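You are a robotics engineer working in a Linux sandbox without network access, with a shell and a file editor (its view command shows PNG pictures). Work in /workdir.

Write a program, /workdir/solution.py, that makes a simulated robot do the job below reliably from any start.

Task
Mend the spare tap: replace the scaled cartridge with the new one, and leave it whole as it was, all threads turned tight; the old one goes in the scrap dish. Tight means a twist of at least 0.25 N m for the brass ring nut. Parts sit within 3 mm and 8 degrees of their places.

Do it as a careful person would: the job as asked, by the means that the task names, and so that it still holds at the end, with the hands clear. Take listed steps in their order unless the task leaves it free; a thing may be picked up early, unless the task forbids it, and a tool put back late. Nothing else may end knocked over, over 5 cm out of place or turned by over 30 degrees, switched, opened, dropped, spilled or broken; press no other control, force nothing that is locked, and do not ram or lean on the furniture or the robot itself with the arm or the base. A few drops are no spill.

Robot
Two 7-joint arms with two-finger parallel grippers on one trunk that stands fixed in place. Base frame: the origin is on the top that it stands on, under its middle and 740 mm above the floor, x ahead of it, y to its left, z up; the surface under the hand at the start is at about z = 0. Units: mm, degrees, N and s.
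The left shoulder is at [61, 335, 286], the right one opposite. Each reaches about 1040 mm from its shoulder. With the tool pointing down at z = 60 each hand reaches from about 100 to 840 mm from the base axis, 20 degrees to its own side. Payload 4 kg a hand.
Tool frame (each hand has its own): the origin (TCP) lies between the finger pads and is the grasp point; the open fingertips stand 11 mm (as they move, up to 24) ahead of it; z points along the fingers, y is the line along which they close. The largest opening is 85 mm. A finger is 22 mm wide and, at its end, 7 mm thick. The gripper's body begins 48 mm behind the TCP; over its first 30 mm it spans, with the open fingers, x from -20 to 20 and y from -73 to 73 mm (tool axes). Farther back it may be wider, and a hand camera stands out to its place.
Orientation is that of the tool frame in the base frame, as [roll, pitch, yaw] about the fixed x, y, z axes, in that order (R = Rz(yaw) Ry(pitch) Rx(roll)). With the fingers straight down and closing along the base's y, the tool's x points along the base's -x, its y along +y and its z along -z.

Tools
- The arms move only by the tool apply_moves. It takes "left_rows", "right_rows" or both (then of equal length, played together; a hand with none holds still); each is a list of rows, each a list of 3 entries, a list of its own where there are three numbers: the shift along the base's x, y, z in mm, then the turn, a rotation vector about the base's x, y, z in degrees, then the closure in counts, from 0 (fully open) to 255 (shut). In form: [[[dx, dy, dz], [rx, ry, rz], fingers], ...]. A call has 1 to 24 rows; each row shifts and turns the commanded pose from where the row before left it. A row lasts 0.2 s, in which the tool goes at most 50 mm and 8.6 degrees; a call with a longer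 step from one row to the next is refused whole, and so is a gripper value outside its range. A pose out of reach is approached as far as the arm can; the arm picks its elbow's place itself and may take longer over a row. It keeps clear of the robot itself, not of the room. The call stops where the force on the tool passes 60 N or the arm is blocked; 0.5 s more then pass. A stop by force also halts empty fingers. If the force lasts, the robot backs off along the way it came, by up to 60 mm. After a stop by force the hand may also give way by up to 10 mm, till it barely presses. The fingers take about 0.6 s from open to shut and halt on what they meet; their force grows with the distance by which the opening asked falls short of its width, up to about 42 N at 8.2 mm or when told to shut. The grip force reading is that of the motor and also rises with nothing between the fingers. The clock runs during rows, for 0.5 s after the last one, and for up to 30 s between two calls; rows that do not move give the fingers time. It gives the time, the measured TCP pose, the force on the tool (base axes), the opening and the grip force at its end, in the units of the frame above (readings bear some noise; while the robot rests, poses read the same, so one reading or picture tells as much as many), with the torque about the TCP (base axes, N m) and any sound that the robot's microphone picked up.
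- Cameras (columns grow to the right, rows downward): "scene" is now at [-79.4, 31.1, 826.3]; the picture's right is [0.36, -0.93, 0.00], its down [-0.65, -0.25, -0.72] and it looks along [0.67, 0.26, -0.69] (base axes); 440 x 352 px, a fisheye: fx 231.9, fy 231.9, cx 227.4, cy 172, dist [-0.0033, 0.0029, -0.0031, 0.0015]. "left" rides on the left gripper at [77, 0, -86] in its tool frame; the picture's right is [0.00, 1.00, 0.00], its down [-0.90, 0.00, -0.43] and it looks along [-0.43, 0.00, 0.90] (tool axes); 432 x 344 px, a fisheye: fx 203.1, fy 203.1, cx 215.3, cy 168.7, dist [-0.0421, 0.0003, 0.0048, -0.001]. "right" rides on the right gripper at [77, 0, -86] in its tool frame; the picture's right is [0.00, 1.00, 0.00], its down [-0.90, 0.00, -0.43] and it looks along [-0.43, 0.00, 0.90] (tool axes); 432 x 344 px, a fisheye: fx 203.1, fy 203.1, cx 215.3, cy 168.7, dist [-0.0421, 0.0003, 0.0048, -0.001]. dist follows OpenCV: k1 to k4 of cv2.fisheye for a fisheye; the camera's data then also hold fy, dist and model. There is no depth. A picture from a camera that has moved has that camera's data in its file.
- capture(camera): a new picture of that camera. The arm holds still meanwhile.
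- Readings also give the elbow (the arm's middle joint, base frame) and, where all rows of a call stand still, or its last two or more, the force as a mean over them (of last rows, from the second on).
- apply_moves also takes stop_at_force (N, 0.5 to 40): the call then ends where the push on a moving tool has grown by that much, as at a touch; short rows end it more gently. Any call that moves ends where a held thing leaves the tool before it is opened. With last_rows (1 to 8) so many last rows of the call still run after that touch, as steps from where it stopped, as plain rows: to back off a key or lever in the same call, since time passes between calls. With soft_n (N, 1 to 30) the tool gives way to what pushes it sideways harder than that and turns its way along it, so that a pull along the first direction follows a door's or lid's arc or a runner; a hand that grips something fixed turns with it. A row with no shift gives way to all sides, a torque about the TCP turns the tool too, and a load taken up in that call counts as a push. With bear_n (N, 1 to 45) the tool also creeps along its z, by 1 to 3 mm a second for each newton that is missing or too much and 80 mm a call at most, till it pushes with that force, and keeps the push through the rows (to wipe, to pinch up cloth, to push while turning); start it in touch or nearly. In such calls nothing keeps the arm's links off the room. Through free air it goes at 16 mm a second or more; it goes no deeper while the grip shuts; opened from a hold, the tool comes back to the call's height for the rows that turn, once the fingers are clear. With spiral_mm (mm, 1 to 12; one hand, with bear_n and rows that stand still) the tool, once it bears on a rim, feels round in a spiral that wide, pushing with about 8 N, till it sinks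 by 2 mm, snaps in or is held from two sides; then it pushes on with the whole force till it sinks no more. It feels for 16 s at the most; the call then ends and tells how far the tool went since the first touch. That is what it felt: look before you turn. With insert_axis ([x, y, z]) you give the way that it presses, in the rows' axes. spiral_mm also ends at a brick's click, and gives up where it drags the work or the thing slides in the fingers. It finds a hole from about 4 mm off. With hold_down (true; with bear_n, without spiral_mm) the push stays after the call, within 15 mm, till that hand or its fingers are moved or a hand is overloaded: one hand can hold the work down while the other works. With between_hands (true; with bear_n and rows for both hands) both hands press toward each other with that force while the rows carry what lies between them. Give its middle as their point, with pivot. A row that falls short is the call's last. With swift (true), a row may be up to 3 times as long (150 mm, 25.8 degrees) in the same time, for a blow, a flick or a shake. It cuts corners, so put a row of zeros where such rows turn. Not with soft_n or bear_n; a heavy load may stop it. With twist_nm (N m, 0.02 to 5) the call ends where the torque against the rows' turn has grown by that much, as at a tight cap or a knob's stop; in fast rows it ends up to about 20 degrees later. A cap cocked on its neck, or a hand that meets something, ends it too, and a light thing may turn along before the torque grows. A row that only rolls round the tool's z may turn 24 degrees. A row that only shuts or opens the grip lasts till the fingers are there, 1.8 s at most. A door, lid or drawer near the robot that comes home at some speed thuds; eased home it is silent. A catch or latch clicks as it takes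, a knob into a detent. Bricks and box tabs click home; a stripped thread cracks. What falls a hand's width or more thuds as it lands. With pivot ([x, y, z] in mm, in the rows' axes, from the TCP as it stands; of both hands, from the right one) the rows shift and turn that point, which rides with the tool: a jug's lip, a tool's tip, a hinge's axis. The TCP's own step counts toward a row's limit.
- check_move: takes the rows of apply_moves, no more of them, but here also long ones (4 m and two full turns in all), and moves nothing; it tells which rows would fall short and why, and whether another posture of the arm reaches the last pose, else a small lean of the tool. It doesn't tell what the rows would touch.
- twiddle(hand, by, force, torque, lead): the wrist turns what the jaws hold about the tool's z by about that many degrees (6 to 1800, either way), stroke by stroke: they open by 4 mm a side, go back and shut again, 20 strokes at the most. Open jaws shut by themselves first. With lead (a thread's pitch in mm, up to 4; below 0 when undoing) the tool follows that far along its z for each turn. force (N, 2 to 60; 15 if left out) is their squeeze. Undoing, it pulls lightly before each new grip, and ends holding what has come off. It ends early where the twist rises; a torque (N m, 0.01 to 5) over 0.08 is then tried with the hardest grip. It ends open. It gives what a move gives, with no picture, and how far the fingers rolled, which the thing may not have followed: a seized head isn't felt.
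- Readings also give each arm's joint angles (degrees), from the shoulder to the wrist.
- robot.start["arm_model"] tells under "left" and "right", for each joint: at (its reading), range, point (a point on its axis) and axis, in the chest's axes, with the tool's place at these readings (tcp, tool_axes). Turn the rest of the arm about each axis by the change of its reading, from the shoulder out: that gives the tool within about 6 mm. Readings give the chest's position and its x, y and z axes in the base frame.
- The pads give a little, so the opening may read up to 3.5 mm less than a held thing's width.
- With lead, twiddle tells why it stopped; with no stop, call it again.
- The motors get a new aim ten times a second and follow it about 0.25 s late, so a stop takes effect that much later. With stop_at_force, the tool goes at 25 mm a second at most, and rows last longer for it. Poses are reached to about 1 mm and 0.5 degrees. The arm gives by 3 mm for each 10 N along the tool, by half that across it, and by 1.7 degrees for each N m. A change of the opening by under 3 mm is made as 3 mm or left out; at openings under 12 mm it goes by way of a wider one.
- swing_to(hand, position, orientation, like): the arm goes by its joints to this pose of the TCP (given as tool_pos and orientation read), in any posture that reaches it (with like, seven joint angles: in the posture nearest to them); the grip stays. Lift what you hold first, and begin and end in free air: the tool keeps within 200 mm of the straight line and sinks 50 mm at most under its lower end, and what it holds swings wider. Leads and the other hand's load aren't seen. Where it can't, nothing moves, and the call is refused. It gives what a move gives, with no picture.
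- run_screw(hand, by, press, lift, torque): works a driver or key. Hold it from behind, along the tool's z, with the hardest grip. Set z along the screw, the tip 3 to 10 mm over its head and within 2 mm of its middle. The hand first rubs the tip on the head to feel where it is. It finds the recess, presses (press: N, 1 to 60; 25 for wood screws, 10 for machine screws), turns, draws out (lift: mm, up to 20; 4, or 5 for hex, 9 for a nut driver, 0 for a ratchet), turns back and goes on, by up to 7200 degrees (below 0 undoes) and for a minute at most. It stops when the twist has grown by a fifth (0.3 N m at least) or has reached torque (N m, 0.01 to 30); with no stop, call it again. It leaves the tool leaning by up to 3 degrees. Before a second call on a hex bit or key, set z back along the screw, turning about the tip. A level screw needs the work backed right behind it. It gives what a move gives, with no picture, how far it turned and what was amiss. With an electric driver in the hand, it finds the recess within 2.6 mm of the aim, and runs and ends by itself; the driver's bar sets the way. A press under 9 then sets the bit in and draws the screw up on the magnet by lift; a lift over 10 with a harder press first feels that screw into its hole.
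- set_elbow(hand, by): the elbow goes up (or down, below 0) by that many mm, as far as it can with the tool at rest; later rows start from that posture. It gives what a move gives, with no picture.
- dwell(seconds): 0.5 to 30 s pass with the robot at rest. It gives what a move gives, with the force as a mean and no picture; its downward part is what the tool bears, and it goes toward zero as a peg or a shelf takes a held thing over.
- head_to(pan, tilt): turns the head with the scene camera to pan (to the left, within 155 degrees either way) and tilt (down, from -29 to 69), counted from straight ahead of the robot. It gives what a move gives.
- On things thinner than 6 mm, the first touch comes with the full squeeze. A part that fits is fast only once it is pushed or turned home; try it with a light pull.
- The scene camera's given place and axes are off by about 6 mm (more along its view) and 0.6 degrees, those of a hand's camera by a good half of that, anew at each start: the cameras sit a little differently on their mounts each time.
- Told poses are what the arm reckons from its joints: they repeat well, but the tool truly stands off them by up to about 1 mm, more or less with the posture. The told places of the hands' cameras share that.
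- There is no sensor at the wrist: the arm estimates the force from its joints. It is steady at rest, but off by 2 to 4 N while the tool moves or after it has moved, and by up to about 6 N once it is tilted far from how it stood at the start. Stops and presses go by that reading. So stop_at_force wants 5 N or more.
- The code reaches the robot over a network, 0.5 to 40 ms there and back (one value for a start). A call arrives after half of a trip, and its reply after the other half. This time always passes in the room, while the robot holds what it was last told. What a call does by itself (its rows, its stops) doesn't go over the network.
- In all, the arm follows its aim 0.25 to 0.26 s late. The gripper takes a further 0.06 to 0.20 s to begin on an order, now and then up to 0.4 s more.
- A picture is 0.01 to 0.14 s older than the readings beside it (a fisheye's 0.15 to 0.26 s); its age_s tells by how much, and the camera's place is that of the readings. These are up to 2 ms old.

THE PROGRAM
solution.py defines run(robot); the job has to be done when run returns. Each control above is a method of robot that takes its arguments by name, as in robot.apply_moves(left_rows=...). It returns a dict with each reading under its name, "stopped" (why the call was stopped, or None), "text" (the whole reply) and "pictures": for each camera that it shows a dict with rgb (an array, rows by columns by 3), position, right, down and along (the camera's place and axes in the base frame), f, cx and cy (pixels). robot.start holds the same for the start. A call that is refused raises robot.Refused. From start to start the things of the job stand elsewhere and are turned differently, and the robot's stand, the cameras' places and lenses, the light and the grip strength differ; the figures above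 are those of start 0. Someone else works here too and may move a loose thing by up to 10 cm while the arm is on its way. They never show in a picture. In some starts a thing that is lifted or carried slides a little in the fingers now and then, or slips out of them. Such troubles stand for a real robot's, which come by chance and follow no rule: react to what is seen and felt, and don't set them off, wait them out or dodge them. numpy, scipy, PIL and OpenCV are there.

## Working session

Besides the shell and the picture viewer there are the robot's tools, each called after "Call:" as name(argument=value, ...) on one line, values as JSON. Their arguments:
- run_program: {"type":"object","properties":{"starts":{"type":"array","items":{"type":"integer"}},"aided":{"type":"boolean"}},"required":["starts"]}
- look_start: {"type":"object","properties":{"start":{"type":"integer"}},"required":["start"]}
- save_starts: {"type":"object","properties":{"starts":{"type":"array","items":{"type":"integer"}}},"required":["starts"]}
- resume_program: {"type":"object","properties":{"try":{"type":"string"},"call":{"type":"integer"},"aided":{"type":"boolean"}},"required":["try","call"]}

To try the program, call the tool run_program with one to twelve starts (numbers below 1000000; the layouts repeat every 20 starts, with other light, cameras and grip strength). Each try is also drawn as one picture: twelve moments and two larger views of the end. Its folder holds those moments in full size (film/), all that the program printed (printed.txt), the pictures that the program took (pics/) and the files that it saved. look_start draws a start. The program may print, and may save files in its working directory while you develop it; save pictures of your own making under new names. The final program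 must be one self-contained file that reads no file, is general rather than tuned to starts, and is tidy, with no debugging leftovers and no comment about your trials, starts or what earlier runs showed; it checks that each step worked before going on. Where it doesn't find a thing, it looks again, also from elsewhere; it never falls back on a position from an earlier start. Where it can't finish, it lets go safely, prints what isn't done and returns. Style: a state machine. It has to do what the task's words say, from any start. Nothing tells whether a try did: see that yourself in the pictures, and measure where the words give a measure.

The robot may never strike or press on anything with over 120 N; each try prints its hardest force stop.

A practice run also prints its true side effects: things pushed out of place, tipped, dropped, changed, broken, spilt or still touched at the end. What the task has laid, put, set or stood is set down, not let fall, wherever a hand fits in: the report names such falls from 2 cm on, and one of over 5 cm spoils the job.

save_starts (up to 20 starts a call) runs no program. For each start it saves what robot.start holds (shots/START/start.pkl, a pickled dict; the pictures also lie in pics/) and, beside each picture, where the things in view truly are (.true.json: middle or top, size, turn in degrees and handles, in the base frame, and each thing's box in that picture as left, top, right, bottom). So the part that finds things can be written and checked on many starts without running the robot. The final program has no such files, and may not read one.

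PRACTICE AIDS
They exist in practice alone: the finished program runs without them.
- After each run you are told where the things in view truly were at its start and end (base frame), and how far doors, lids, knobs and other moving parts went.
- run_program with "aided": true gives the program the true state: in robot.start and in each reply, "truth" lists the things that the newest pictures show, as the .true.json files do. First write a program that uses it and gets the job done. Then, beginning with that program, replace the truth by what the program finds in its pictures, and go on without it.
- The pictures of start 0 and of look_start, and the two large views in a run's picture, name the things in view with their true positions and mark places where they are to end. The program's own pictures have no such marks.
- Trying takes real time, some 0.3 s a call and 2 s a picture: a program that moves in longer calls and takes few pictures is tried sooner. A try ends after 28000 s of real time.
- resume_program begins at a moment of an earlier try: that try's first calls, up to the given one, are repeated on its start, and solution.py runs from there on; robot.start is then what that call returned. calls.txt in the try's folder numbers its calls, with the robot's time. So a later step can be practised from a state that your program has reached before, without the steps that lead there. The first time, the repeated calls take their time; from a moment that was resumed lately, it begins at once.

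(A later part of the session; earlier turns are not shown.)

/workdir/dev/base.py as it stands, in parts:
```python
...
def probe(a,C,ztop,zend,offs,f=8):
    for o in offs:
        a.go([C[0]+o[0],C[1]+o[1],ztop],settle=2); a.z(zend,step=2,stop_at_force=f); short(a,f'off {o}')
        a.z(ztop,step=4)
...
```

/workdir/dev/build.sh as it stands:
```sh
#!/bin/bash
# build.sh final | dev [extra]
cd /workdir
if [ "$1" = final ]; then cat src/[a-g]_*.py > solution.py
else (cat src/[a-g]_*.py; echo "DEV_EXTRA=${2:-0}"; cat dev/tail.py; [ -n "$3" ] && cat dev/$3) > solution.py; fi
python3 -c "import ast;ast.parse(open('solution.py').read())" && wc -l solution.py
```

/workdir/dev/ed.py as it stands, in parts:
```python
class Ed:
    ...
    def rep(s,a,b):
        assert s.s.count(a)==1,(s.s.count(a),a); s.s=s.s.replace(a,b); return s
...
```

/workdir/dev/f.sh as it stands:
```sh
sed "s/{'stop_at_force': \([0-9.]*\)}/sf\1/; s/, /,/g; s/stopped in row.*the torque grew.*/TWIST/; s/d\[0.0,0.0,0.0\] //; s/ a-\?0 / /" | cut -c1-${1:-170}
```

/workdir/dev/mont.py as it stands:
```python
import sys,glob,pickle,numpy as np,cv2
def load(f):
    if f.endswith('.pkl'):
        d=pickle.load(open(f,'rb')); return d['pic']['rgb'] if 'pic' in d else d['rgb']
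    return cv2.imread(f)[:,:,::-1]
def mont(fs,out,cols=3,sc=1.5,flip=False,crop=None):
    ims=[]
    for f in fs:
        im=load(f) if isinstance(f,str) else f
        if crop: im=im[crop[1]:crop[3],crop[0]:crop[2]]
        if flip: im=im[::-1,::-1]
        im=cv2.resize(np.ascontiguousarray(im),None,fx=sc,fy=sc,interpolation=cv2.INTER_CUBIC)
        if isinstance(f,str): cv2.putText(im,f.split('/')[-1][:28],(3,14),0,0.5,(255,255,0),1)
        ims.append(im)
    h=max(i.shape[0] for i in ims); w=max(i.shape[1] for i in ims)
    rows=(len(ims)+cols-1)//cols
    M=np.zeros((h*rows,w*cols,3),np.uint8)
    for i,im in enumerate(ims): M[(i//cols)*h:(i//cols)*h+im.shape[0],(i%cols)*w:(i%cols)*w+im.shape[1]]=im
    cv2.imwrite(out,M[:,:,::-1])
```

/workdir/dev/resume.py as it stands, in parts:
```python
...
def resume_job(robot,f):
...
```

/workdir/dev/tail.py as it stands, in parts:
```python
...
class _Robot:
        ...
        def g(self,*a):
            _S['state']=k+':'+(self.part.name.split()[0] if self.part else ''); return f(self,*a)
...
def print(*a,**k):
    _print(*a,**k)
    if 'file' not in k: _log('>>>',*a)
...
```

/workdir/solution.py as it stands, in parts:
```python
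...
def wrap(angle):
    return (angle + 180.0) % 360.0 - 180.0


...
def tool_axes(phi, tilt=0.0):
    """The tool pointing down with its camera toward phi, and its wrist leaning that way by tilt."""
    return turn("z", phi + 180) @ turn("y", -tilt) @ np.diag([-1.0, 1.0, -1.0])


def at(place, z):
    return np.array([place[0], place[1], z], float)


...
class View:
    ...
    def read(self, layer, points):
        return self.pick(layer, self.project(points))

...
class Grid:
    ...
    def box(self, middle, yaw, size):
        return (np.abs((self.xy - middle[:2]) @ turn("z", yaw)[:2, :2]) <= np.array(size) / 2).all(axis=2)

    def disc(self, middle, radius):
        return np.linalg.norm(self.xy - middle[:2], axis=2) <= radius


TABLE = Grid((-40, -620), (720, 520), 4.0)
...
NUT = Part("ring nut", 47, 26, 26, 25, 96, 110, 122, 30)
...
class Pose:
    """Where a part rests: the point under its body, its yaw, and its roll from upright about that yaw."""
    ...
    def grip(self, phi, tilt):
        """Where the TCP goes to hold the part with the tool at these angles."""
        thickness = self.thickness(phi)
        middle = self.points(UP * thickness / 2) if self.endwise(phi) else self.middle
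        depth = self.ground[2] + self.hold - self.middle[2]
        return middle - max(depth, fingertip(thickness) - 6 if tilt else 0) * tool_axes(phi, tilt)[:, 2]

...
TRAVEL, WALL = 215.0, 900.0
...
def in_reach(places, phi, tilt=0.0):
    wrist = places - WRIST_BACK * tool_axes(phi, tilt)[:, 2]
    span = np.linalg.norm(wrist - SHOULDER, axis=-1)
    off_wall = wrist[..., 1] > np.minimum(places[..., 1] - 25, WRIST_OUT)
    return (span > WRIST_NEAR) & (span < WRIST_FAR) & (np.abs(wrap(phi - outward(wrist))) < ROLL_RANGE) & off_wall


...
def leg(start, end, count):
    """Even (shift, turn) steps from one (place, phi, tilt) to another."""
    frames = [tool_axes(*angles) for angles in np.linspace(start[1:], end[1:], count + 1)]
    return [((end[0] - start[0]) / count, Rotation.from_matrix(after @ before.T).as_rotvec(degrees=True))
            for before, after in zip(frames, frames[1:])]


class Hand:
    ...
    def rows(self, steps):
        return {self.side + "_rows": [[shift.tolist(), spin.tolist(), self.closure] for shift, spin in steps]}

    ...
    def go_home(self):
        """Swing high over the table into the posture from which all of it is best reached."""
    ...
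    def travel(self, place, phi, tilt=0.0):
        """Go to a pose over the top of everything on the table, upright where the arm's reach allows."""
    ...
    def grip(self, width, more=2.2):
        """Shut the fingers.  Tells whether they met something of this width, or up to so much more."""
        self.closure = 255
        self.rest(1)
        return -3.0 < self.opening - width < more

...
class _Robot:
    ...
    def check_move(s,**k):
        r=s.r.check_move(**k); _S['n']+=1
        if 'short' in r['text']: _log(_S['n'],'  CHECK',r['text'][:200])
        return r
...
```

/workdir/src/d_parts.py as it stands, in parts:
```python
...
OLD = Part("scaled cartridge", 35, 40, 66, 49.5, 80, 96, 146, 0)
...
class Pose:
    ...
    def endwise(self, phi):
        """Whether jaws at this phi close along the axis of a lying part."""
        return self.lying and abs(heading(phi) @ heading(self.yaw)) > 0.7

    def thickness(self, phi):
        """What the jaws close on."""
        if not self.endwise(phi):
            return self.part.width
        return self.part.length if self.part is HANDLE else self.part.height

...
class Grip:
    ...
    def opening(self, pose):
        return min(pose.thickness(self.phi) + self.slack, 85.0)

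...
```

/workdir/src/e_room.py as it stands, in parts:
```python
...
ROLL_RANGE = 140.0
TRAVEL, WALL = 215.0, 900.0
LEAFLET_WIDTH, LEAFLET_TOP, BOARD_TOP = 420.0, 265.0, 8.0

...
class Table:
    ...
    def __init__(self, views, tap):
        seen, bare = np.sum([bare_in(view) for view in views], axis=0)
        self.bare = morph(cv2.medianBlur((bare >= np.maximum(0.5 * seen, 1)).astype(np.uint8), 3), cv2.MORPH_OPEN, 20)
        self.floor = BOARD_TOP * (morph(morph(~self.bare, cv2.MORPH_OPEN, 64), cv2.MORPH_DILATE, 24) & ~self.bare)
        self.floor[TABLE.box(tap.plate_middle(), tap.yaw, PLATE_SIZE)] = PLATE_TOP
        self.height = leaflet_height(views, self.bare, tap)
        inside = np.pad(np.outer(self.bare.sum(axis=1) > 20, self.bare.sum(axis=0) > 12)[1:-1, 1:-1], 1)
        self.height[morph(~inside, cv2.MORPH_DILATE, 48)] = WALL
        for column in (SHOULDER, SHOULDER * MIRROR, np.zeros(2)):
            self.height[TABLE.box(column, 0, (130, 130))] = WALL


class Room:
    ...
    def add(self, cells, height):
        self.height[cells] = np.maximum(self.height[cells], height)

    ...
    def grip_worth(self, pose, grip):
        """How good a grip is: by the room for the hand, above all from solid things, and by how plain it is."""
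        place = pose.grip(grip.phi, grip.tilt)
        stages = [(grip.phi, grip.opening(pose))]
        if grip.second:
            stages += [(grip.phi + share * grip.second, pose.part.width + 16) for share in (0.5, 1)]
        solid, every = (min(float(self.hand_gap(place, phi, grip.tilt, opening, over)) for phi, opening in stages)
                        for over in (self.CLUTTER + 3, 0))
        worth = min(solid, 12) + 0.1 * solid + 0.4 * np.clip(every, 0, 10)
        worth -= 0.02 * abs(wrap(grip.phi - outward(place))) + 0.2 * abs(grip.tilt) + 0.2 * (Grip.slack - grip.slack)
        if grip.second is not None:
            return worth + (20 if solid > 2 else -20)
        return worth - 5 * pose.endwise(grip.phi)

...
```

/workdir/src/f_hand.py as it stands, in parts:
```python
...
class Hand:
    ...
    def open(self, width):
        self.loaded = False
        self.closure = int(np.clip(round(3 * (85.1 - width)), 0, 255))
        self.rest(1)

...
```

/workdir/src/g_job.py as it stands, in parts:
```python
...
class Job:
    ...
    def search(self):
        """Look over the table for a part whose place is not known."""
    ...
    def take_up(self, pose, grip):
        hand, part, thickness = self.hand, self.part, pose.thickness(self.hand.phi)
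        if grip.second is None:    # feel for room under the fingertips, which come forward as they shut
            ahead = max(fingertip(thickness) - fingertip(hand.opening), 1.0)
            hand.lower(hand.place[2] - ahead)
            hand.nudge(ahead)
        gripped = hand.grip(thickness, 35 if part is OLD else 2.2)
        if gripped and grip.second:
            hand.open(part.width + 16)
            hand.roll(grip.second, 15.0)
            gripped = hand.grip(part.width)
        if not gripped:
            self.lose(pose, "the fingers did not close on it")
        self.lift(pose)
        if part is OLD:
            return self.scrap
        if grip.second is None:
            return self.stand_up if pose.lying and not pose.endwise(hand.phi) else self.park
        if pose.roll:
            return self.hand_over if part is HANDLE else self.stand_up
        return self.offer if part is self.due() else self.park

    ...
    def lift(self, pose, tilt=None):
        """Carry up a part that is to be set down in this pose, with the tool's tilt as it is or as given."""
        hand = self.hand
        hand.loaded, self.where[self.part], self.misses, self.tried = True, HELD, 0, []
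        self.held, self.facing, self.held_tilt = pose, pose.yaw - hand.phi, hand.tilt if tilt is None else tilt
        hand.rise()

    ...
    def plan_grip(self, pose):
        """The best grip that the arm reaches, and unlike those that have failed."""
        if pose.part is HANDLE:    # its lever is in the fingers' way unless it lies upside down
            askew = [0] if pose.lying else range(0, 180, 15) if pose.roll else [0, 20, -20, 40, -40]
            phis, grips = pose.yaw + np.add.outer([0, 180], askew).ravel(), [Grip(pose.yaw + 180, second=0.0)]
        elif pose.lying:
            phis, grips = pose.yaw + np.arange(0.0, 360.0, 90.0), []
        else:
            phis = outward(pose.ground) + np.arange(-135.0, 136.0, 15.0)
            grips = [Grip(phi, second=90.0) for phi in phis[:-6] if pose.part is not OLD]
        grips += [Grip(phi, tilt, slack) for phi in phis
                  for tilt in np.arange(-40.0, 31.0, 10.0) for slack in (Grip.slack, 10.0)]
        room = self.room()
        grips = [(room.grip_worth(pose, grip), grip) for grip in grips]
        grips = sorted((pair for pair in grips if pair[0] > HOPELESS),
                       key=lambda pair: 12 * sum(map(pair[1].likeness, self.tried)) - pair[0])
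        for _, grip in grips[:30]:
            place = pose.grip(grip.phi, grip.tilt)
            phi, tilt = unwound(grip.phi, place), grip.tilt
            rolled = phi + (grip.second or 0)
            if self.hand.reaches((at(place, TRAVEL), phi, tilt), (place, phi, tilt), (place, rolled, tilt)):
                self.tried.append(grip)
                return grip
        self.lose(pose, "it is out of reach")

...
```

```bash
cd /workdir && python3 - <<'E'
import re,glob,numpy as np
for d in sorted(glob.glob('runs/03[57]_*')):
    out=[]
    for l in open(d+'/log.txt'):
        m=re.search(r' park:(\w+) d\[0.0, 0.0, 0.0\] a0 g(\d+) .*? p \[(.*?)\]',l)
        if m and int(m[2])<255:
            p=np.array(eval(m[3])); out.append('%s(%d,%d)%d'%(m[1][:3],p[0],p[1],np.hypot(p[0]-61,p[1]-335)))
    print(d[-3:],int(d[-3:])%20,*out)
E
cat dev/resume.py; ls runs/037_start403/*.pkl | sed -n '45,60p'
```

```text
400 0 han(391,-67)520 dom(476,-320)775 rin(403,112)408 new(557,-401)887 rin(405,114)408
401 1 han(464,184)430 dom(392,28)451 rin(260,292)203 rin(258,289)202 han(463,183)430
402 2 han(452,-343)783 dom(151,112)240 rin(332,208)299
403 3 han(415,-391)808 dom(320,124)334 rin(79,159)176
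404 4 han(403,-7)484 dom(260,-139)514 rin(428,127)421 new(508,-403)863 rin(502,-394)852 rin(534,-464)928
405 5 han(272,28)372 dom(259,-139)514 rin(535,-464)929
406 6 han(283,99)324 dom(488,-379)832 rin(428,-212)659 new(294,-184)569
407 7 han(319,-115)519 dom(164,183)183 rin(464,-439)873
408 8 han(189,25)334 dom(212,-116)475 rin(151,148)207 han(176,17)338
409 9 han(236,-43)417 dom(212,76)299 rin(476,-356)806
410 10 han(499,-319)788 dom(548,-440)916 rin(139,-79)421 dom(535,-452)919 dom(535,-452)919
411 11 han(487,-319)781 dom(151,-79)424 rin(391,-127)568 new(260,-159)532 rin(392,-127)568
403 3 han(430,-415)836 dom(320,123)334 rin(79,159)176
405 5 han(271,28)371 dom(259,-139)514 rin(499,-367)828 rin(497,-369)829
424 4 han(368,-67)506 dom(535,-416)888 rin(452,-19)528 new(258,-161)534
425 5 han(272,29)371 dom(260,-140)515 rin(499,-367)828 dom(261,-138)514
426 6 han(247,52)339 dom(211,-115)475 rin(499,-391)848 new(426,-215)660
427 7 han(319,-116)520 dom(164,184)182 rin(463,-439)873 rin(341,56)395
428 8 han(175,17)337 dom(164,136)223 rin(414,159)395
429 9 han(235,-43)417 dom(211,75)299 rin(488,-344)802
430 10 han(488,-320)782 dom(140,111)237 rin(548,-415)894
431 11 han(488,-319)781 dom(151,-80)425 rin(391,-128)569 new(260,-158)532
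432 12 han(187,-80)434 dom(415,-331)755 rin(163,51)301
433 13 han(428,-331)761 dom(152,75)274 rin(463,-452)884

import glob as _gl
def resume_job(robot,f):
    import os
    r=os.path.dirname(f); L=lambda x:_pk.load(open(x,'rb')); d=L(f); st=L(r+'/start.pkl')
    j=Job(_Robot(robot)); _S['job']=j; j.hand.mount=d['mount']
    V=lambda x:View(L(x)['pic'],L(x)['hand'],d['mount'])
    j.views=[View(st['pictures']['scene'])]+[View(st['pictures'][h],hand_state(st,h)) for h in('left','right')]
    j.surveyed=dict(zip(LOOKOUTS,[V(x) for x in sorted(_gl.glob(r+'/v*survey*.pkl'))[-4:]]))
    j.tap=Tap(*d['tap']); j.dish=Dish(*d['dish'])
    j.table=Table([*j.views,*j.surveyed.values(),*[V(x) for x in sorted(_gl.glob(r+'/v*calib*.pkl'))[-5:][:2]]],j.tap)
    P={p.name:p for p in(HANDLE,DOME,NUT,OLD,NEW)}; K={x:x for x in(FITTED,PERCHED,HELD,SCRAPPED,LOST)}
    j.where={P[k]:Pose(P[k],*w) if isinstance(w,tuple) else K[w] for k,w in d['where'].items()}; j.part=P[d['part']]
    j.held=Pose(j.part,np.zeros(3)); j.clear_view=j.recover
    return j
def run(robot):
    j=resume_job(robot,RESUME)
    try: j.run()
    finally: print('real',round(_tm.time()-_S['t0']),'calls',_S['n'])
runs/037_start403/v254_fetch_ring.pkl
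runs/037_start403/v257_fetch_ring.pkl
runs/037_start403/v270_search_ring.pkl
runs/037_start403/v272_search_ring.pkl
runs/037_start403/v274_search_ring.pkl
runs/037_start403/v277_search_ring.pkl
runs/037_start403/v284_search_ring.pkl
runs/037_start403/v287_search_ring.pkl
runs/037_start403/v289_search_ring.pkl
runs/037_start403/v291_search_ring.pkl
runs/037_start403/v296_search_ring.pkl
runs/037_start403/v298_search_ring.pkl
runs/037_start403/v300_search_ring.pkl
runs/037_start403/v302_search_ring.pkl
runs/037_start403/v306_pick_off_ring.pkl
runs/037_start403/v308_pick_off_ring.pkl
```

```bash
cd /workdir && cat > dev/probe.py <<'E'

def run(robot):
    j=resume_job(robot,RESUME); h=j.hand; h.robot=robot
    h.go_home(); h.travel(np.array([330.,120,250]),0.0)
    def txt(*poses):
        poses=[(h.place,h.phi,h.tilt),*poses]
        steps=[s for a,b in zip(poses,poses[1:]) for s in leg(a,b,3)]
        t=robot.check_move(**h.rows(steps))['text']
        m=re.search(r'row ([\d,]+) \(row \d+: (.*?); short by (\S+) mm and (\S+)',t)
        return 'ok' if not m else f"{m[1][0]}{'A' if 'other arm' in m[2] else 'J' if 'joint' in m[2] else 'R'}{float(m[3]):.0f}/{float(m[4]):.0f}"
    for xy in ((132,320),(120,285),(95,262),(61,255),(135,355),(160,320)):
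        pose=Pose(NUT,at(xy,0),0,90)
        for phi in (20,0,-30,-60,-90):
            out=[]
            for tilt in (10,20,30,40,50):
                p=pose.grip(phi,tilt); z=tool_axes(phi,tilt)[:,2]
                a=txt((at(p,TRAVEL),phi,tilt),(p,phi,tilt))
                q=p-z*(110-p[2])/-z[2]
                b=txt((at(q,TRAVEL),phi,tilt),(q,phi,tilt),(p,phi,tilt))
                out.append(f"t{tilt}:{a}|{b}{'' if in_reach(p,phi,tilt) else '*'}")
            print(xy,phi,*out)
E
dev/build.sh dev 0 resume.py; cat dev/probe.py >> solution.py; echo "RESUME='/workdir/runs/037_start403/v277_search_ring.pkl'" >> solution.py
```

```text
1733 solution.py
```

Call:
resume_program(try="037_start403", call=276, aided=true)

```text
start 403: the program ran to its end; ended at 456 s after 303 calls; force stops 0; side effects: none; picture: runs/038_start403/film.png
truly, at the start (base frame, mm): spare mixer tap middle [212.0, 24.0, 52.0], turned -42.0 degrees; new cartridge middle [256.0, 199.0, 41.0], turned 129.0 degrees; chrome dome cover middle [186.0, 47.0, 111.0], turned -42.0 degrees; mixer handle middle [212.0, 25.0, 149.0], turned -42.0 degrees; scrap dish top [313.0, -220.0, 4.0], turned -94.0 degrees; spare tap leaflet middle [523.0, -42.0, 133.0], turned -87.0 degrees; scrap dish middle [313.0, -220.0, 13.0], turned -94.0 degrees; cartridge board middle [305.0, 250.0, 4.0], turned -84.0 degrees
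truly, at the end (base frame, mm): spare mixer tap middle [212.0, 24.0, 52.0], turned -41.0 degrees; new cartridge middle [186.0, 48.0, 113.0], turned 93.0 degrees; brass ring nut middle [132.0, 320.0, 23.0], turned -78.0 degrees; chrome dome cover middle [319.0, 124.0, 19.0], turned -90.0 degrees; mixer handle middle [458.0, -398.0, 12.0], turned 30.0 degrees; scaled cartridge middle [316.0, -220.0, 37.0], turned -149.0 degrees; scrap dish top [313.0, -220.0, 4.0], turned -94.0 degrees; cartridge board middle [305.0, 250.0, 4.0], turned -83.0 degrees; spare tap leaflet middle [529.0, -47.0, 133.0], turned -86.0 degrees; scrap dish middle [313.0, -220.0, 13.0], turned -94.0 degrees
(132, 320) 20 t10:ok|ok t20:ok|ok* t30:ok|ok* t40:ok|ok* t50:ok|ok*
(132, 320) 0 t10:ok|ok t20:ok|9R8/0 t30:ok|ok t40:ok|ok* t50:ok|ok*
(132, 320) -30 t10:ok|ok t20:ok|9R14/0 t30:ok|ok t40:ok|ok t50:ok|ok
(132, 320) -60 t10:ok|ok* t20:ok|ok t30:ok|ok t40:ok|9R23/0 t50:ok|9R17/0
(132, 320) -90 t10:ok|ok* t20:ok|ok* t30:ok|ok* t40:ok|ok* t50:ok|ok*
(120, 285) 20 t10:ok|ok t20:ok|ok t30:ok|ok* t40:ok|ok* t50:ok|ok*
(120, 285) 0 t10:ok|ok t20:ok|9R22/0 t30:ok|9R11/0 t40:ok|9R5/0 t50:ok|ok
(120, 285) -30 t10:ok|ok t20:ok|ok t30:ok|ok t40:ok|ok t50:ok|ok
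(120, 285) -60 t10:ok|ok* t20:ok|ok t30:ok|ok t40:ok|ok t50:ok|ok
(120, 285) -90 t10:ok|ok* t20:ok|ok* t30:ok|9R27/0* t40:ok|9R18/0* t50:ok|9R12/0*
(95, 262) 20 t10:ok|ok t20:ok|ok t30:ok|ok t40:ok|ok* t50:ok|ok*
(95, 262) 0 t10:ok|ok t20:ok|ok t30:ok|ok t40:ok|ok t50:ok|9R28/0
(95, 262) -30 t10:ok|ok t20:ok|ok t30:ok|ok t40:ok|ok t50:ok|ok
(95, 262) -60 t10:ok|ok* t20:ok|ok t30:ok|ok t40:ok|ok t50:ok|ok
(95, 262) -90 t10:ok|ok* t20:ok|ok* t30:ok|ok* t40:ok|ok* t50:ok|ok*
(61, 255) 20 t10:ok|ok t20:ok|ok t30:ok|ok t40:ok|ok t50:ok|ok*
(61, 255) 0 t10:ok|ok t20:ok|ok t30:ok|ok t40:ok|ok t50:ok|ok
(61, 255) -30 t10:ok|ok t20:ok|ok t30:ok|ok t40:ok|9R29/0 t50:ok|9R21/0
(61, 255) -60 t10:ok|ok* t20:ok|ok* t30:ok|ok t40:ok|ok t50:ok|ok
(61, 255) -90 t10:ok|ok* t20:ok|ok* t30:ok|ok* t40:ok|ok* t50:ok|ok*
(135, 355) 20 t10:ok|ok* t20:ok|ok* t30:ok|ok* t40:ok|ok* t50:ok|ok*
(135, 355) 0 t10:ok|ok* t20:3J9/1|3J20/1* t30:ok|ok* t40:ok|ok* t50:ok|ok*
(135, 355) -30 t10:ok|ok t20:ok|ok t30:ok|9R22/0 t40:ok|9R13/0 t50:ok|9R9/0
(135, 355) -60 t10:ok|ok* t20:ok|ok t30:ok|ok t40:ok|ok t50:ok|ok
(135, 355) -90 t10:ok|ok* t20:ok|ok* t30:ok|ok* t40:ok|ok* t50:ok|ok*
(160, 320) 20 t10:ok|ok t20:ok|ok* t30:ok|ok* t40:ok|ok* t50:ok|ok*
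(160, 320) 0 t10:ok|ok t20:ok|ok t30:ok|3J12/2* t40:ok|ok* t50:ok|ok*
(160, 320) -30 t10:ok|ok t20:ok|ok t30:ok|ok t40:ok|ok t50:ok|ok
(160, 320) -60 t10:ok|ok t20:ok|ok t30:ok|ok t40:ok|ok t50:ok|ok
(160, 320) -90 t10:ok|ok* t20:ok|ok* t30:ok|ok* t40:ok|9R32/0* t50:ok|9R25/0*
```

```bash
cd /workdir && python3 - <<'E'
s=open('dev/probe.py').read()
s=s.replace("""        return 'ok' if not m else""","""        if 'fall short' in t and not m:
            if len(seen)<4: seen.append(t); print('RAW',t[:330])
            m2=re.search(r'row ([\\d,]+) \\(row \\d+: (.{12})',t); return 'X'+(m2[1][0]+m2[2][-6:] if m2 else '')
        if 'fall short' not in t and len(oks)<1: oks.append(t); print('RAWOK',t[:200])
        return 'ok' if not m else""").replace("    def txt(","    seen,oks=[],[]\n    def txt(").replace("((132,320),(120,285),(95,262),(61,255),(135,355),(160,320))","((132,320),(120,285),(61,255))")
open('dev/probe.py','w').write(s)
E
dev/build.sh dev 0 resume.py; cat dev/probe.py >> solution.py; echo "RESUME='/workdir/runs/037_start403/v277_search_ring.pkl'" >> solution.py
```

```text
1733 solution.py
```

Call:
resume_program(try="037_start403", call=276, aided=true)

```text
start 403: the program ran to its end; ended at 454 s after 153 calls; force stops 0; side effects: none; picture: runs/039_start403/film.png
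truly, at the start (base frame, mm): spare mixer tap middle [212.0, 24.0, 52.0], turned -42.0 degrees; new cartridge middle [256.0, 199.0, 41.0], turned 129.0 degrees; chrome dome cover middle [186.0, 47.0, 111.0], turned -42.0 degrees; mixer handle middle [212.0, 25.0, 149.0], turned -42.0 degrees; scrap dish top [313.0, -220.0, 4.0], turned -94.0 degrees; spare tap leaflet middle [523.0, -42.0, 133.0], turned -87.0 degrees; scrap dish middle [313.0, -220.0, 13.0], turned -94.0 degrees; cartridge board middle [305.0, 250.0, 4.0], turned -84.0 degrees
truly, at the end (base frame, mm): spare mixer tap middle [212.0, 24.0, 52.0], turned -41.0 degrees; new cartridge middle [186.0, 48.0, 113.0], turned 93.0 degrees; brass ring nut middle [132.0, 320.0, 23.0], turned -78.0 degrees; chrome dome cover middle [319.0, 124.0, 19.0], turned -90.0 degrees; mixer handle middle [458.0, -398.0, 12.0], turned 30.0 degrees; scaled cartridge middle [316.0, -220.0, 37.0], turned -149.0 degrees; scrap dish top [313.0, -220.0, 4.0], turned -94.0 degrees; cartridge board middle [305.0, 250.0, 4.0], turned -83.0 degrees; spare tap leaflet middle [529.0, -47.0, 133.0], turned -86.0 degrees; scrap dish middle [313.0, -220.0, 13.0], turned -94.0 degrees
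RAW right hand would fall short: row 3, 4, 5, 6 (row 3: the arm would meet the other arm; short by 28.0 mm and 2.0 degrees; no clear posture reaches the last pose from here)
RAW right hand would fall short: row 3, 4, 5, 6, 7, 8, 9 (row 3: the arm would meet the other arm; short by 13.0 mm and 1.0 degrees; no clear posture reaches the last pose from here)
RAW right hand would fall short: row 3, 4, 5, 6 (row 3: joint 4, 6 at its end (1 is at the shoulder); short by 12.0 mm and 1.0 degrees; no clear posture reaches the last pose from here; it does with the tool turned by [13.0, 5.0, -5.0] degrees about the base axes)
RAW right hand would fall short: row 3, 4, 5, 9 (row 3: joint 4, 6 at its end (1 is at the shoulder); short by 30.0 mm and 3.0 degrees; no clear posture reaches the last pose from here; it does with the tool turned by [13.0, 5.0, -5.0] degrees about the base axes)
(132, 320) 20 t10:X|X t20:X|X* t30:X|X* t40:X|X* t50:X|X*
RAWOK every row is in reach
(132, 320) 0 t10:X|X t20:X|9R6/0 t30:ok|ok t40:ok|X* t50:ok|X*
(132, 320) -30 t10:X|X t20:X|9R12/0 t30:ok|ok t40:ok|ok t50:ok|ok
(132, 320) -60 t10:X|X* t20:X|X t30:X|X t40:X|9R23/0 t50:X|9R17/0
(132, 320) -90 t10:X|X* t20:X|X* t30:X|X* t40:X|X* t50:X|X*
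(120, 285) 20 t10:X|X t20:X|X t30:X|X* t40:X|X* t50:X|X*
(120, 285) 0 t10:X|X t20:X|9R20/0 t30:X|9R10/0 t40:X|9R5/0 t50:X|X
(120, 285) -30 t10:X|X t20:X|ok t30:ok|ok t40:ok|ok t50:ok|ok
(120, 285) -60 t10:X|X* t20:X|ok t30:ok|ok t40:ok|ok t50:ok|ok
(120, 285) -90 t10:X|X* t20:X|X* t30:X|9R27/0* t40:X|9R19/0* t50:X|9R12/0*
(61, 255) 20 t10:X|X t20:X|X t30:X|X t40:X|X t50:X|X*
(61, 255) 0 t10:X|X t20:X|X t30:X|X t40:X|X t50:X|X
(61, 255) -30 t10:X|X t20:X|X t30:X|X t40:X|9R29/0 t50:X|9R21/0
(61, 255) -60 t10:X|X* t20:X|ok* t30:ok|ok t40:ok|ok t50:ok|ok
(61, 255) -90 t10:X|X* t20:X|ok* t30:ok|ok* t40:ok|ok* t50:ok|ok*
```

```bash
cd /workdir && python3 - <<'E'
import sys
sys.path.insert(0,'dev')
from ed import Ed
with Ed('src/d_parts.py') as e:
    e.rep('''    def thickness(self, phi):
''','''    def askew(self, phi):
        """By how much jaws at this phi swing a lying part as they shut."""
        return wrap(4 * (phi - self.yaw)) / 4 if self.lying else 0.0

    def thickness(self, phi):
''')
    e.rep('''        return min(pose.thickness(self.phi) + self.slack, 85.0)''','''        return min(pose.thickness(self.phi) + abs(pose.askew(self.phi)) / 2 + self.slack, 85.0)''')
with Ed('src/e_room.py') as e:
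    e.rep('''            self.height[TABLE.box(column, 0, (130, 130))] = WALL''','''            self.height[TABLE.disc(column, COLUMN_RADIUS)] = WALL''')
    e.rep('''TRAVEL, WALL = 215.0, 900.0
''','''TRAVEL, WALL, COLUMN_RADIUS = 215.0, 900.0, 58.0
''')
    e.rep('''        return worth - 5 * pose.endwise(grip.phi)''','''        return worth - 5 * pose.endwise(grip.phi) - 0.4 * abs(pose.askew(grip.phi))''')
with Ed('src/g_job.py') as e:
    e.rep('''            phis, grips = pose.yaw + np.arange(0.0, 360.0, 90.0), []''','''            phis, grips = pose.yaw + np.add.outer([0, 90, 180, 270], [0, 30, -30]).ravel(), []''')
    e.rep('''for tilt in np.arange(-40.0, 31.0, 10.0)''','''for tilt in np.arange(-40.0, 41.0, 10.0)''')
    e.rep('''        self.lift(pose)
        if part is OLD:''','''        self.lift(replace(pose, yaw=pose.yaw + pose.askew(hand.phi)))
        if part is OLD:''')
E
dev/build.sh dev 0 resume.py; echo "RESUME='/workdir/runs/037_start403/v277_search_ring.pkl'" >> solution.py
```

```text
1737 solution.py
```

Call:
resume_program(try="037_start403", call=276, aided=true)

```text
start 403: the program ran to its end; ended at 870 s after 245 calls; force stops 0; side effects: none; picture: runs/040_start403/film.png
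truly, at the start (base frame, mm): spare mixer tap middle [212.0, 24.0, 52.0], turned -42.0 degrees; new cartridge middle [256.0, 199.0, 41.0], turned 129.0 degrees; chrome dome cover middle [186.0, 47.0, 111.0], turned -42.0 degrees; mixer handle middle [212.0, 25.0, 149.0], turned -42.0 degrees; scrap dish top [313.0, -220.0, 4.0], turned -94.0 degrees; spare tap leaflet middle [523.0, -42.0, 133.0], turned -87.0 degrees; scrap dish middle [313.0, -220.0, 13.0], turned -94.0 degrees; cartridge board middle [305.0, 250.0, 4.0], turned -84.0 degrees
truly, at the end (base frame, mm): spare mixer tap middle [212.0, 24.0, 52.0], turned -41.0 degrees; new cartridge middle [187.0, 47.0, 113.0], turned 92.0 degrees; brass ring nut middle [131.0, 319.0, 23.0], turned -78.0 degrees; chrome dome cover middle [319.0, 124.0, 19.0], turned -90.0 degrees; mixer handle middle [458.0, -398.0, 12.0], turned 30.0 degrees; scaled cartridge middle [316.0, -220.0, 37.0], turned -149.0 degrees; scrap dish top [313.0, -220.0, 4.0], turned -94.0 degrees; cartridge board middle [305.0, 250.0, 4.0], turned -83.0 degrees; spare tap leaflet middle [529.0, -47.0, 133.0], turned -86.0 degrees
fetch (ring nut): the fingers did not close on it
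fetch (ring nut): the fingers did not close on it
pick_off (ring nut): it is not on the tap
pick_off (ring nut): it is not on the tap
fetch (ring nut): it is not where it was
fetch (ring nut): the fingers did not close on it
search (ring nut): it is not to be seen
search (ring nut): it is not to be seen
search (ring nut): it is not to be seen
search (ring nut): it is not to be seen
search (ring nut): it is not to be seen
Not done: the handle is on the table.
Not done: the dome cover is on the table.
Not done: the ring nut is not found.
real 449 calls 245
```

```bash
cd /workdir && head -62 runs/040_start403/log.txt | bash dev/f.sh 190; cat dev/v.py
```

```text
1 443 recover:ring g0  p [329.8,-230.8,349.2] F [-0.5,1.2,-0.3] Tz 0.2 w 85.0 j [13,-3,-6,101]  
2 445.6 SWING right [349.6,-134.3,440.1] [32.1,5.2,-1.7,76.7,0.0,98.0,146.0] None
3 446 search:ring g0  p [349.7,-134.5,440.0] F [-0.2,-0.4,-2.2] Tz 0.02 w 85.0 j [32,5,-2,146]  
4 449 search:ring d[-19.7,-95.5,-90.0] a-60 g0  p [329.9,-230.4,350.2] F [0.1,-0.8,1.3] Tz 0.19 w 85.0 j [24,-3,4,100]  
   TRUE ring nut [132.0,320.0,23.0] yaw -78.0 tilt 90
   FOUND ring nut [] 0.0s
6 452 search:ring d[0.1,138.2,-12.1] a-66 g0  p [330.4,-91.6,338.1] F [0.4,-1.1,-0.4] Tz 0.07 w 85.0 j [36,7,-6,12]  
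7 454 search:ring d[0.0,92.2,-8.1] a-44 g0  p [329.9,1.2,330.3] F [0.4,-0.1,0.1] Tz 0.05 w 85.0 j [50,16,-1,-41]  
   TRUE ring nut [132.0,320.0,23.0] yaw -78.0 tilt 90
   FOUND ring nut [([135.0,316.0,0.0],111,90,0.54),([135.0,315.6,0.0],107,90,0.54)] 0.4s
9 460 search:ring d[-79.9,-1.2,19.7] a160 g0  p [250.8,-1.1,349.9] F [1.5,0.0,-1.1] Tz -0.05 w 85.0 j [36,11,-29,104]  
   TRUE ring nut [132.0,320.0,23.0] yaw -78.0 tilt 90
   FOUND ring nut [([132.8,317.5,0.0],100,90,0.54),([133.2,317.5,0.0],100,90,0.54),([171.1,-514.6,8.0],112,90,0.25)] 0.8s
11 463 search:ring d[79.2,191.1,-19.9] g0  p [330.0,189.7,330.2] F [0.5,-1.0,-2.1] Tz 0.01 w 85.0 j [54,42,-24,100]  
   TRUE ring nut [132.0,320.0,23.0] yaw -78.0 tilt 90
   FOUND ring nut [([133.5,319.0,0.0],106,90,0.5),([133.5,319.7,0.0],107,90,0.5),([276.8,200.6,8.0],0,90,0.24)] 0.6s
13   CHECK right hand would fall short: row 2,3 (row 2: joint 6 at its end (1 is at the shoulder); short by 62.0 mm and 47.0 degrees; another posture of the arm reaches the last pose)
14   CHECK right hand would fall short: row 2,3 (row 2: joint 6 at its end (1 is at the shoulder); short by 79.0 mm and 61.0 degrees; another posture of the arm reaches the last pose)
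15   CHECK right hand would fall short: row 2,3 (row 2: joint 6 at its end (1 is at the shoulder); short by 62.0 mm and 47.0 degrees; another posture of the arm reaches the last pose)
16   CHECK right hand would fall short: row 2,3 (row 2: joint 6 at its end (1 is at the shoulder); short by 79.0 mm and 61.0 degrees; another posture of the arm reaches the last pose)
17   CHECK right hand would fall short: row 4,5,6,7,8,9 (row 4: the arm would meet the other arm; short by 58.0 mm and 0.0 degrees; no clear posture reaches the last pose from here; it does 
18   CHECK right hand would fall short: row 4,5,6,7,8,9 (row 4: the arm would meet the other arm; short by 58.0 mm and 0.0 degrees; no clear posture reaches the last pose from here; it does 
   GRIP 160 -40.0 30.0 None  worth -30.3 tried 1
20 464 fetch:ring g0  p [330.0,189.6,330.3] F [0.5,-1.0,-2.0] Tz 0.01 w 85.0 j [54,42,-24,100]  
21   CHECK right hand would fall short: row 3 (row 3: the arm would meet the other arm; short by 71.0 mm and 3.0 degrees; no clear posture reaches the last pose from here)
22 466 fetch:ring d[-112.7,73.1,-65.9] a-6 g0  p [217.0,263.0,264.9] F [1.7,-1.5,-0.5] Tz 0.0 w 85.0 j [54,51,-31,90]  
23 467 fetch:ring d[-84.5,54.8,-49.4] a-4 g0  p [133.2,317.3,214.5] F [0.6,-1.3,-0.7] Tz 0.08 w 85.0 j [52,58,-38,89]  
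   TRUE ring nut [132.0,320.0,23.0] yaw -78.0 tilt 90
   FOUND ring nut [([132.8,320.6,0.0],103,90,0.74),([133.0,320.6,0.0],102,90,0.74)] 0.4s
25 469 fetch:ring d[9.4,0.3,0.0] a3 g0  p [142.5,317.7,214.7] F [-2.4,1.5,1.0] Tz 0.07 w 85.0 j [52,60,-38,91]  
26 474 fetch:ring d[0.0,0.0,-117.8] g0 sf7.0 p [142.1,317.9,97.1] F [0.4,-0.1,0.9] Tz 0.19 w 84.6 j [52,67,-36,98]  
27 475 fetch:ring d[0.0,0.0,-4.9] g0 sf7.0 p [141.8,317.8,92.7] F [1.0,-0.8,1.0] Tz 0.19 w 84.6 j [52,67,-36,98]  
   TRUE ring nut [132.0,320.0,23.0] yaw -78.0 tilt 90
   FOUND ring nut [([132.2,320.0,0.0],103,90,0.7),([132.5,320.2,0.0],103,90,0.7),([132.4,319.8,0.0],103,90,0.7)] 0.6s
29 477 fetch:ring d[0.2,-0.8,0.0] g0  p [142.2,316.8,92.2] F [1.5,-0.8,-0.1] Tz 0.13 w 84.6 j [52,67,-35,98]  
30 480 fetch:ring d[0.0,0.0,-56.5] g0 sf7.0 p [142.2,316.6,35.3] F [-0.4,-1.4,-0.2] Tz 0.21 w 84.6 j [52,72,-35,100]  
   TRUE ring nut [132.0,320.0,23.0] yaw -78.0 tilt 90
   FOUND ring nut [([131.6,321.8,0.0],101,90,0.7),([132.0,320.8,0.0],100,90,0.7)] 0.4s
32 482 fetch:ring d[0.0,0.0,-10.8] g0 sf6.0 p [142.6,317.0,25.4] F [-0.6,-0.2,1.2] Tz 0.26 w 84.6 j [52,73,-35,101]  
33 483 fetch:ring d[0.0,0.0,10.8] g0  p [142.4,316.7,36.2] F [-1.5,0.6,-1.8] Tz -0.07 w 85.0 j [52,72,-35,100]  
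34 485 fetch:ring g255  p [142.7,316.8,36.6] F [-1.4,0.1,-2.0] Tz -0.08 w 53.0 j [52,72,-35,100]  
>>> fetch (ring nut): the fingers did not close on it
35 486 recover:ring g48  p [142.7,316.9,36.6] F [-1.4,0.3,-2.1] Tz -0.08 w 69.0 j [52,72,-35,100]  
36 488 recover:ring d[0.0,0.0,178.4] g48  p [141.7,316.5,214.1] F [-0.8,0.5,-1.1] Tz 0.02 w 69.0 j [52,59,-38,91]  
37 489 search:ring g0  p [142.7,316.9,214.3] F [-0.9,0.8,-0.8] Tz 0.07 w 85.0 j [52,60,-38,91]  
38   CHECK right hand would fall short: row 2,3 (row 2: the arm would meet the other arm; short by 0.0 mm and 15.0 degrees; no clear posture reaches the last pose from here; it does with the
39 490 search:ring d[133.8,-90.6,82.6] a5 g0  p [276.7,225.9,296.9] F [-0.6,0.4,-1.5] Tz 0.29 w 85.0 j [53,47,-28,95]  
40 492 search:ring d[53.5,-36.3,33.1] a2 g0  p [329.9,189.8,330.0] F [-1.2,-0.5,0.1] Tz 0.08 w 85.0 j [54,42,-25,99]  
   TRUE ring nut [132.0,320.0,23.0] yaw -78.0 tilt 90
   FOUND ring nut [([133.5,318.3,0.0],106,90,0.49),([133.5,318.5,0.0],106,90,0.49),([278.0,204.0,8.0],6,90,0.37)] 0.6s
42 495 search:ring d[-79.9,-189.8,20.0] g0  p [249.9,1.1,349.9] F [0.7,-0.5,-0.7] Tz 0.01 w 85.0 j [36,12,-30,104]  
   TRUE ring nut [132.0,320.0,23.0] yaw -78.0 tilt 90
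   FOUND ring nut [([132.2,316.4,0.0],101,90,0.54),([132.6,316.2,0.0],100,90,0.54),([171.8,-514.6,8.0],112,90,0.24)] 0.8s
44 501 search:ring d[80.1,-1.1,-19.9] a-160 g0  p [329.7,-1.6,330.3] F [-1.7,-0.4,1.4] Tz 0.12 w 85.0 j [49,16,-2,-41]  
   TRUE ring nut [132.0,320.0,23.0] yaw -78.0 tilt 90
   FOUND ring nut [([135.6,315.0,0.0],111,90,0.54),([135.6,314.1,0.0],107,90,0.54)] 0.4s
46 505 search:ring d[0.3,-228.4,19.7] a110 g0  p [329.1,-229.1,349.4] F [-1.2,1.5,-1.1] Tz 0.09 w 85.0 j [23,-3,3,100]  
   TRUE ring nut [132.0,320.0,23.0] yaw -78.0 tilt 90
   FOUND ring nut [] 0.0s
   GRIP 341 30.0 30.0 None  worth -2.4 tried 2
49 507 fetch:ring g0  p [329.2,-229.0,349.3] F [-1.2,1.5,-1.3] Tz 0.09 w 85.0 j [23,-3,3,100]  
50   CHECK right hand would fall short: row 3 (row 3: the arm would meet the other arm; short by 61.0 mm and 14.0 degrees; no clear posture reaches the last pose from here; it does with the 
import sys; sys.path.insert(0,'/workdir/dev')
from mont import *
import argparse
a=argparse.ArgumentParser(); a.add_argument('f',nargs='+'); a.add_argument('-o',default='pics/a.png'); a.add_argument('-c',type=int,default=3); a.add_argument('-s',type=float,default=1.3); a.add_argument('-n',action='store_true'); a.add_argument('-r',type=int,nargs=4)
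x=a.parse_args(); mont(x.f,x.o,x.c,x.s,not x.n,x.r)
```

```bash
cd /workdir && sed -n 63,92p runs/040_start403/log.txt | bash dev/f.sh 170; ls runs/040_start403/*fetch*.pkl | head -8; rm -f pics/a.png; export PYTHONPATH=dev; python3 dev/v.py $(ls runs/040_start403/*fetch*.pkl | head -6) -n
```

```text
51 508 fetch:ring d[-31.1,86.1,-21.2] a-22 g0  p [298.4,-143.1,328.2] F [-0.3,-2.2,-0.7] Tz 0.18 w 85.0 j [33,2,-10,55]  
52 510 fetch:ring d[-41.5,114.8,-28.3] a-29 g0  p [257.1,-29.4,300.3] F [1.1,1.0,-1.4] Tz -0.02 w 85.0 j [57,16,-1,10]  
53 512 fetch:ring d[-51.8,143.5,-35.3] a-37 g0  p [204.8,114.7,264.3] F [-0.1,-1.8,-0.2] Tz -0.04 w 85.0 j [66,35,2,-31]  
54 514 fetch:ring d[-72.6,200.9,-49.5] a-51 g0  p [132.1,315.6,215.3] F [1.9,-0.3,-1.5] Tz 0.14 w 85.0 j [72,51,7,-80]  
   TRUE ring nut [132.0,320.0,23.0] yaw -78.0 tilt 90
   FOUND ring nut [([132.7,318.3,0.0],103,90,0.7),([132.2,318.9,0.0],100,90,0.7)] 0.4s
56 516 fetch:ring d[8.2,0.3,0.0] a2 g0  p [139.9,316.1,215.1] F [-1.5,-1.6,-1.1] Tz -0.11 w 85.0 j [72,52,7,-80]  
57 522 fetch:ring d[0.0,0.0,-118.2] g0 sf7.0 p [139.7,316.4,96.9] F [0.0,-1.1,-0.3] Tz 0.18 w 85.0 j [71,59,5,-72]  
58 522 fetch:ring d[0.0,0.0,-4.9] g0 sf7.0 p [139.7,316.3,92.4] F [0.8,-0.9,0.6] Tz 0.14 w 85.0 j [71,59,5,-72]  
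   TRUE ring nut [132.0,320.0,23.0] yaw -78.0 tilt 90
   FOUND ring nut [([134.0,319.5,0.0],105,90,0.68),([133.2,319.5,0.0],103,90,0.68),([133.6,319.4,0.0],105,90,0.68)] 0.5s
60 524 fetch:ring d[2.0,1.1,0.0] a3 g0  p [142.1,317.4,92.1] F [-0.5,-1.7,-1.2] Tz -0.02 w 85.0 j [71,60,4,-70]  
61 527 fetch:ring d[0.0,0.0,-54.8] g0 sf7.0 p [141.6,316.7,37.4] F [1.2,-0.7,1.0] Tz 0.2 w 85.0 j [71,64,5,-66]  
   TRUE ring nut [132.0,320.0,23.0] yaw -78.0 tilt 90
   FOUND ring nut [([135.9,320.7,0.0],0,0,0.47),([137.3,320.4,0.0],0,0,0.47),([136.7,320.2,0.0],0,0,0.47)] 0.7s
63 529 fetch:ring d[0.0,0.0,-10.9] g0 sf6.0 p [142.0,317.1,26.2] F [0.3,0.3,-0.1] Tz 0.26 w 85.0 j [71,65,5,-66]  
64 530 fetch:ring d[0.0,0.0,10.9] g0  p [142.3,316.7,37.4] F [0.5,-1.2,0.1] Tz -0.1 w 85.0 j [71,64,5,-66]  
65 532 fetch:ring g255  p [142.2,316.8,37.8] F [0.3,-1.7,2.0] Tz -0.1 w 52.6 j [71,64,5,-66]  
>>> fetch (ring nut): the fingers did not close on it
66 533 recover:ring g50  p [142.1,316.7,36.6] F [-0.4,-0.9,-0.5] Tz 0.02 w 67.9 j [71,64,5,-66]  
67 535 recover:ring d[0.0,0.0,178.4] g50  p [141.5,317.4,216.1] F [-1.7,-0.1,-1.4] Tz -0.03 w 67.9 j [71,54,6,-78]  
68 537 recover:ring d[0.0,0.0,133.9] g50  p [141.9,317.3,348.7] F [0.6,-0.9,-1.4] Tz 0.01 w 67.9 j [70,57,4,-94]  
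69 549.7 SWING right [349.8,-134.9,440.3] [31.6,5.3,-2.2,76.5,0.0,98.2,146.0] None
70 551 search:ring g0  p [349.8,-134.9,440.3] F [-0.3,0.3,-1.5] Tz 0.07 w 85.0 j [32,5,-2,146]  
71 553 search:ring d[-19.8,-95.1,-90.3] a-60 g0  p [329.6,-230.3,350.0] F [-0.1,0.4,-1.4] Tz 0.15 w 85.0 j [24,-3,4,100]  
   TRUE ring nut [132.0,319.0,23.0] yaw -78.0 tilt 90
   FOUND ring nut [] 0.0s
73 556 search:ring d[0.2,138.2,-12.0] a-66 g0  p [329.6,-91.2,338.4] F [-0.5,-1.7,-0.8] Tz 0.19 w 85.0 j [36,7,-6,11]  
74 558 search:ring d[0.2,92.1,-8.0] a-44 g0  p [329.7,1.3,330.3] F [-0.6,-3.4,-1.0] Tz 0.17 w 85.0 j [50,16,-1,-41]  
   TRUE ring nut [132.0,319.0,23.0] yaw -78.0 tilt 90
runs/040_start403/v024_fetch_ring.pkl
runs/040_start403/v028_fetch_ring.pkl
runs/040_start403/v031_fetch_ring.pkl
runs/040_start403/v055_fetch_ring.pkl
runs/040_start403/v059_fetch_ring.pkl
runs/040_start403/v062_fetch_ring.pkl
runs/040_start403/v153_fetch_ring.pkl
runs/040_start403/v155_fetch_ring.pklTraceback (most recent call last):
  File "/workdir/dev/v.py", line 2, in <module>
    from mont import *
  File "/workdir/dev/mont.py", line 1, in <module>
    import sys,glob,pickle,numpy as np,cv2
ModuleNotFoundError: No module named 'cv2'
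```

View /workdir/pics/a.png

```text
The path /workdir/pics/a.png does not exist. Please provide a valid path.
```

```bash
cd /workdir && export PYTHONPATH=dev:$PYTHONPATH; python3 dev/v.py $(ls runs/040_start403/*fetch*.pkl | head -6) -n -s 1.0
```

```text
(no output)
```

View /workdir/pics/a.png

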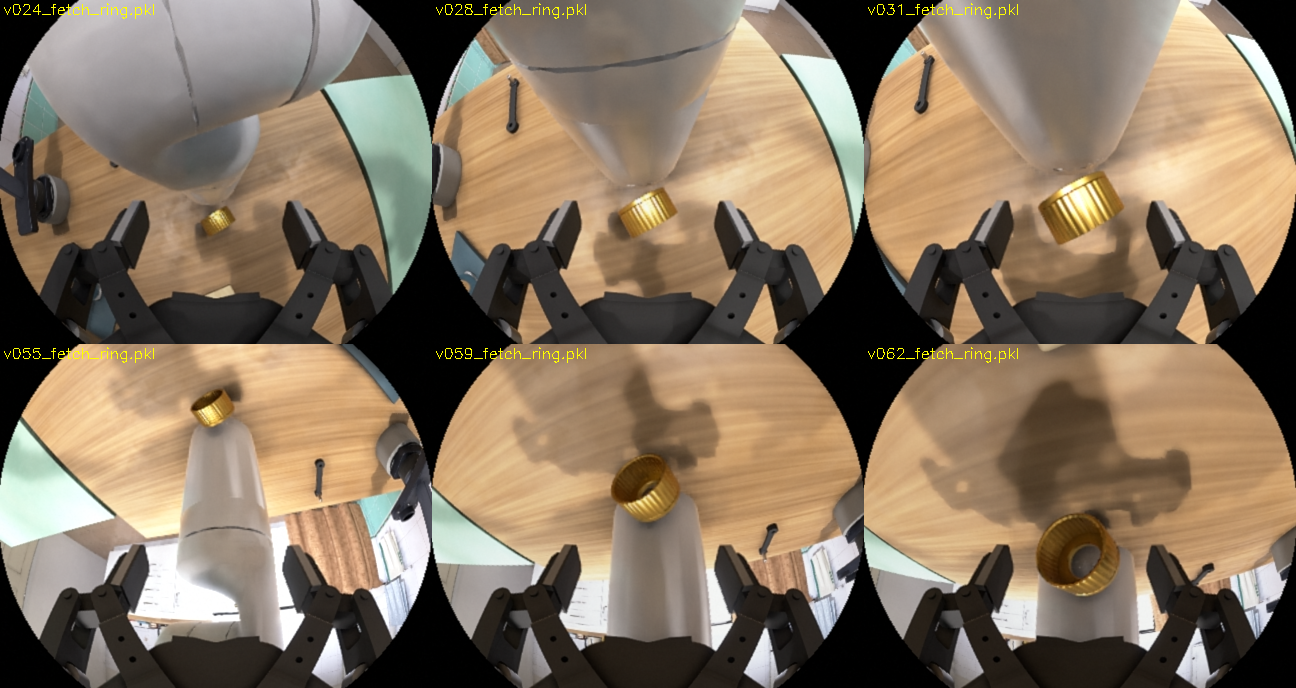

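```bash
cd /workdir && python3 - <<'E'
import sys
sys.path.insert(0,'dev')
from ed import Ed
with Ed('src/d_parts.py') as e:
    e.rep('''        """By how much jaws at this phi swing a lying part as they shut."""
        return wrap(4 * (phi - self.yaw)) / 4 if self.lying else 0.0
''','''        """By how much jaws at this phi are out of square with a lying part."""
        return abs(wrap(4 * (phi - self.yaw))) / 4 if self.lying else 0.0
''')
    e.rep('''abs(pose.askew(self.phi)) / 2''','''pose.askew(self.phi) / 2''')
with Ed('src/e_room.py') as e:
    e.rep('''0.4 * abs(pose.askew(grip.phi))''','''0.4 * pose.askew(grip.phi)''')
with Ed('src/g_job.py') as e:
    e.rep('''        self.lift(replace(pose, yaw=pose.yaw + pose.askew(hand.phi)))
''','''        self.lift(pose)
''')
    e.rep('''        gripped = hand.grip(thickness, 35 if part is OLD else 2.2)
''','''        askew = pose.askew(hand.phi)
        gripped = hand.grip(thickness, 35 if part is OLD else 2.2 + 0.7 * askew)
''')
    e.rep('''            return self.stand_up if pose.lying and not pose.endwise(hand.phi) else self.park
''','''            return self.stand_up if pose.lying and askew < 10 and not pose.endwise(hand.phi) else self.park
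''')
E
dev/build.sh dev 0 resume.py; echo "RESUME='/workdir/runs/037_start403/v277_search_ring.pkl'" >> solution.py
```

```text
1738 solution.py
```

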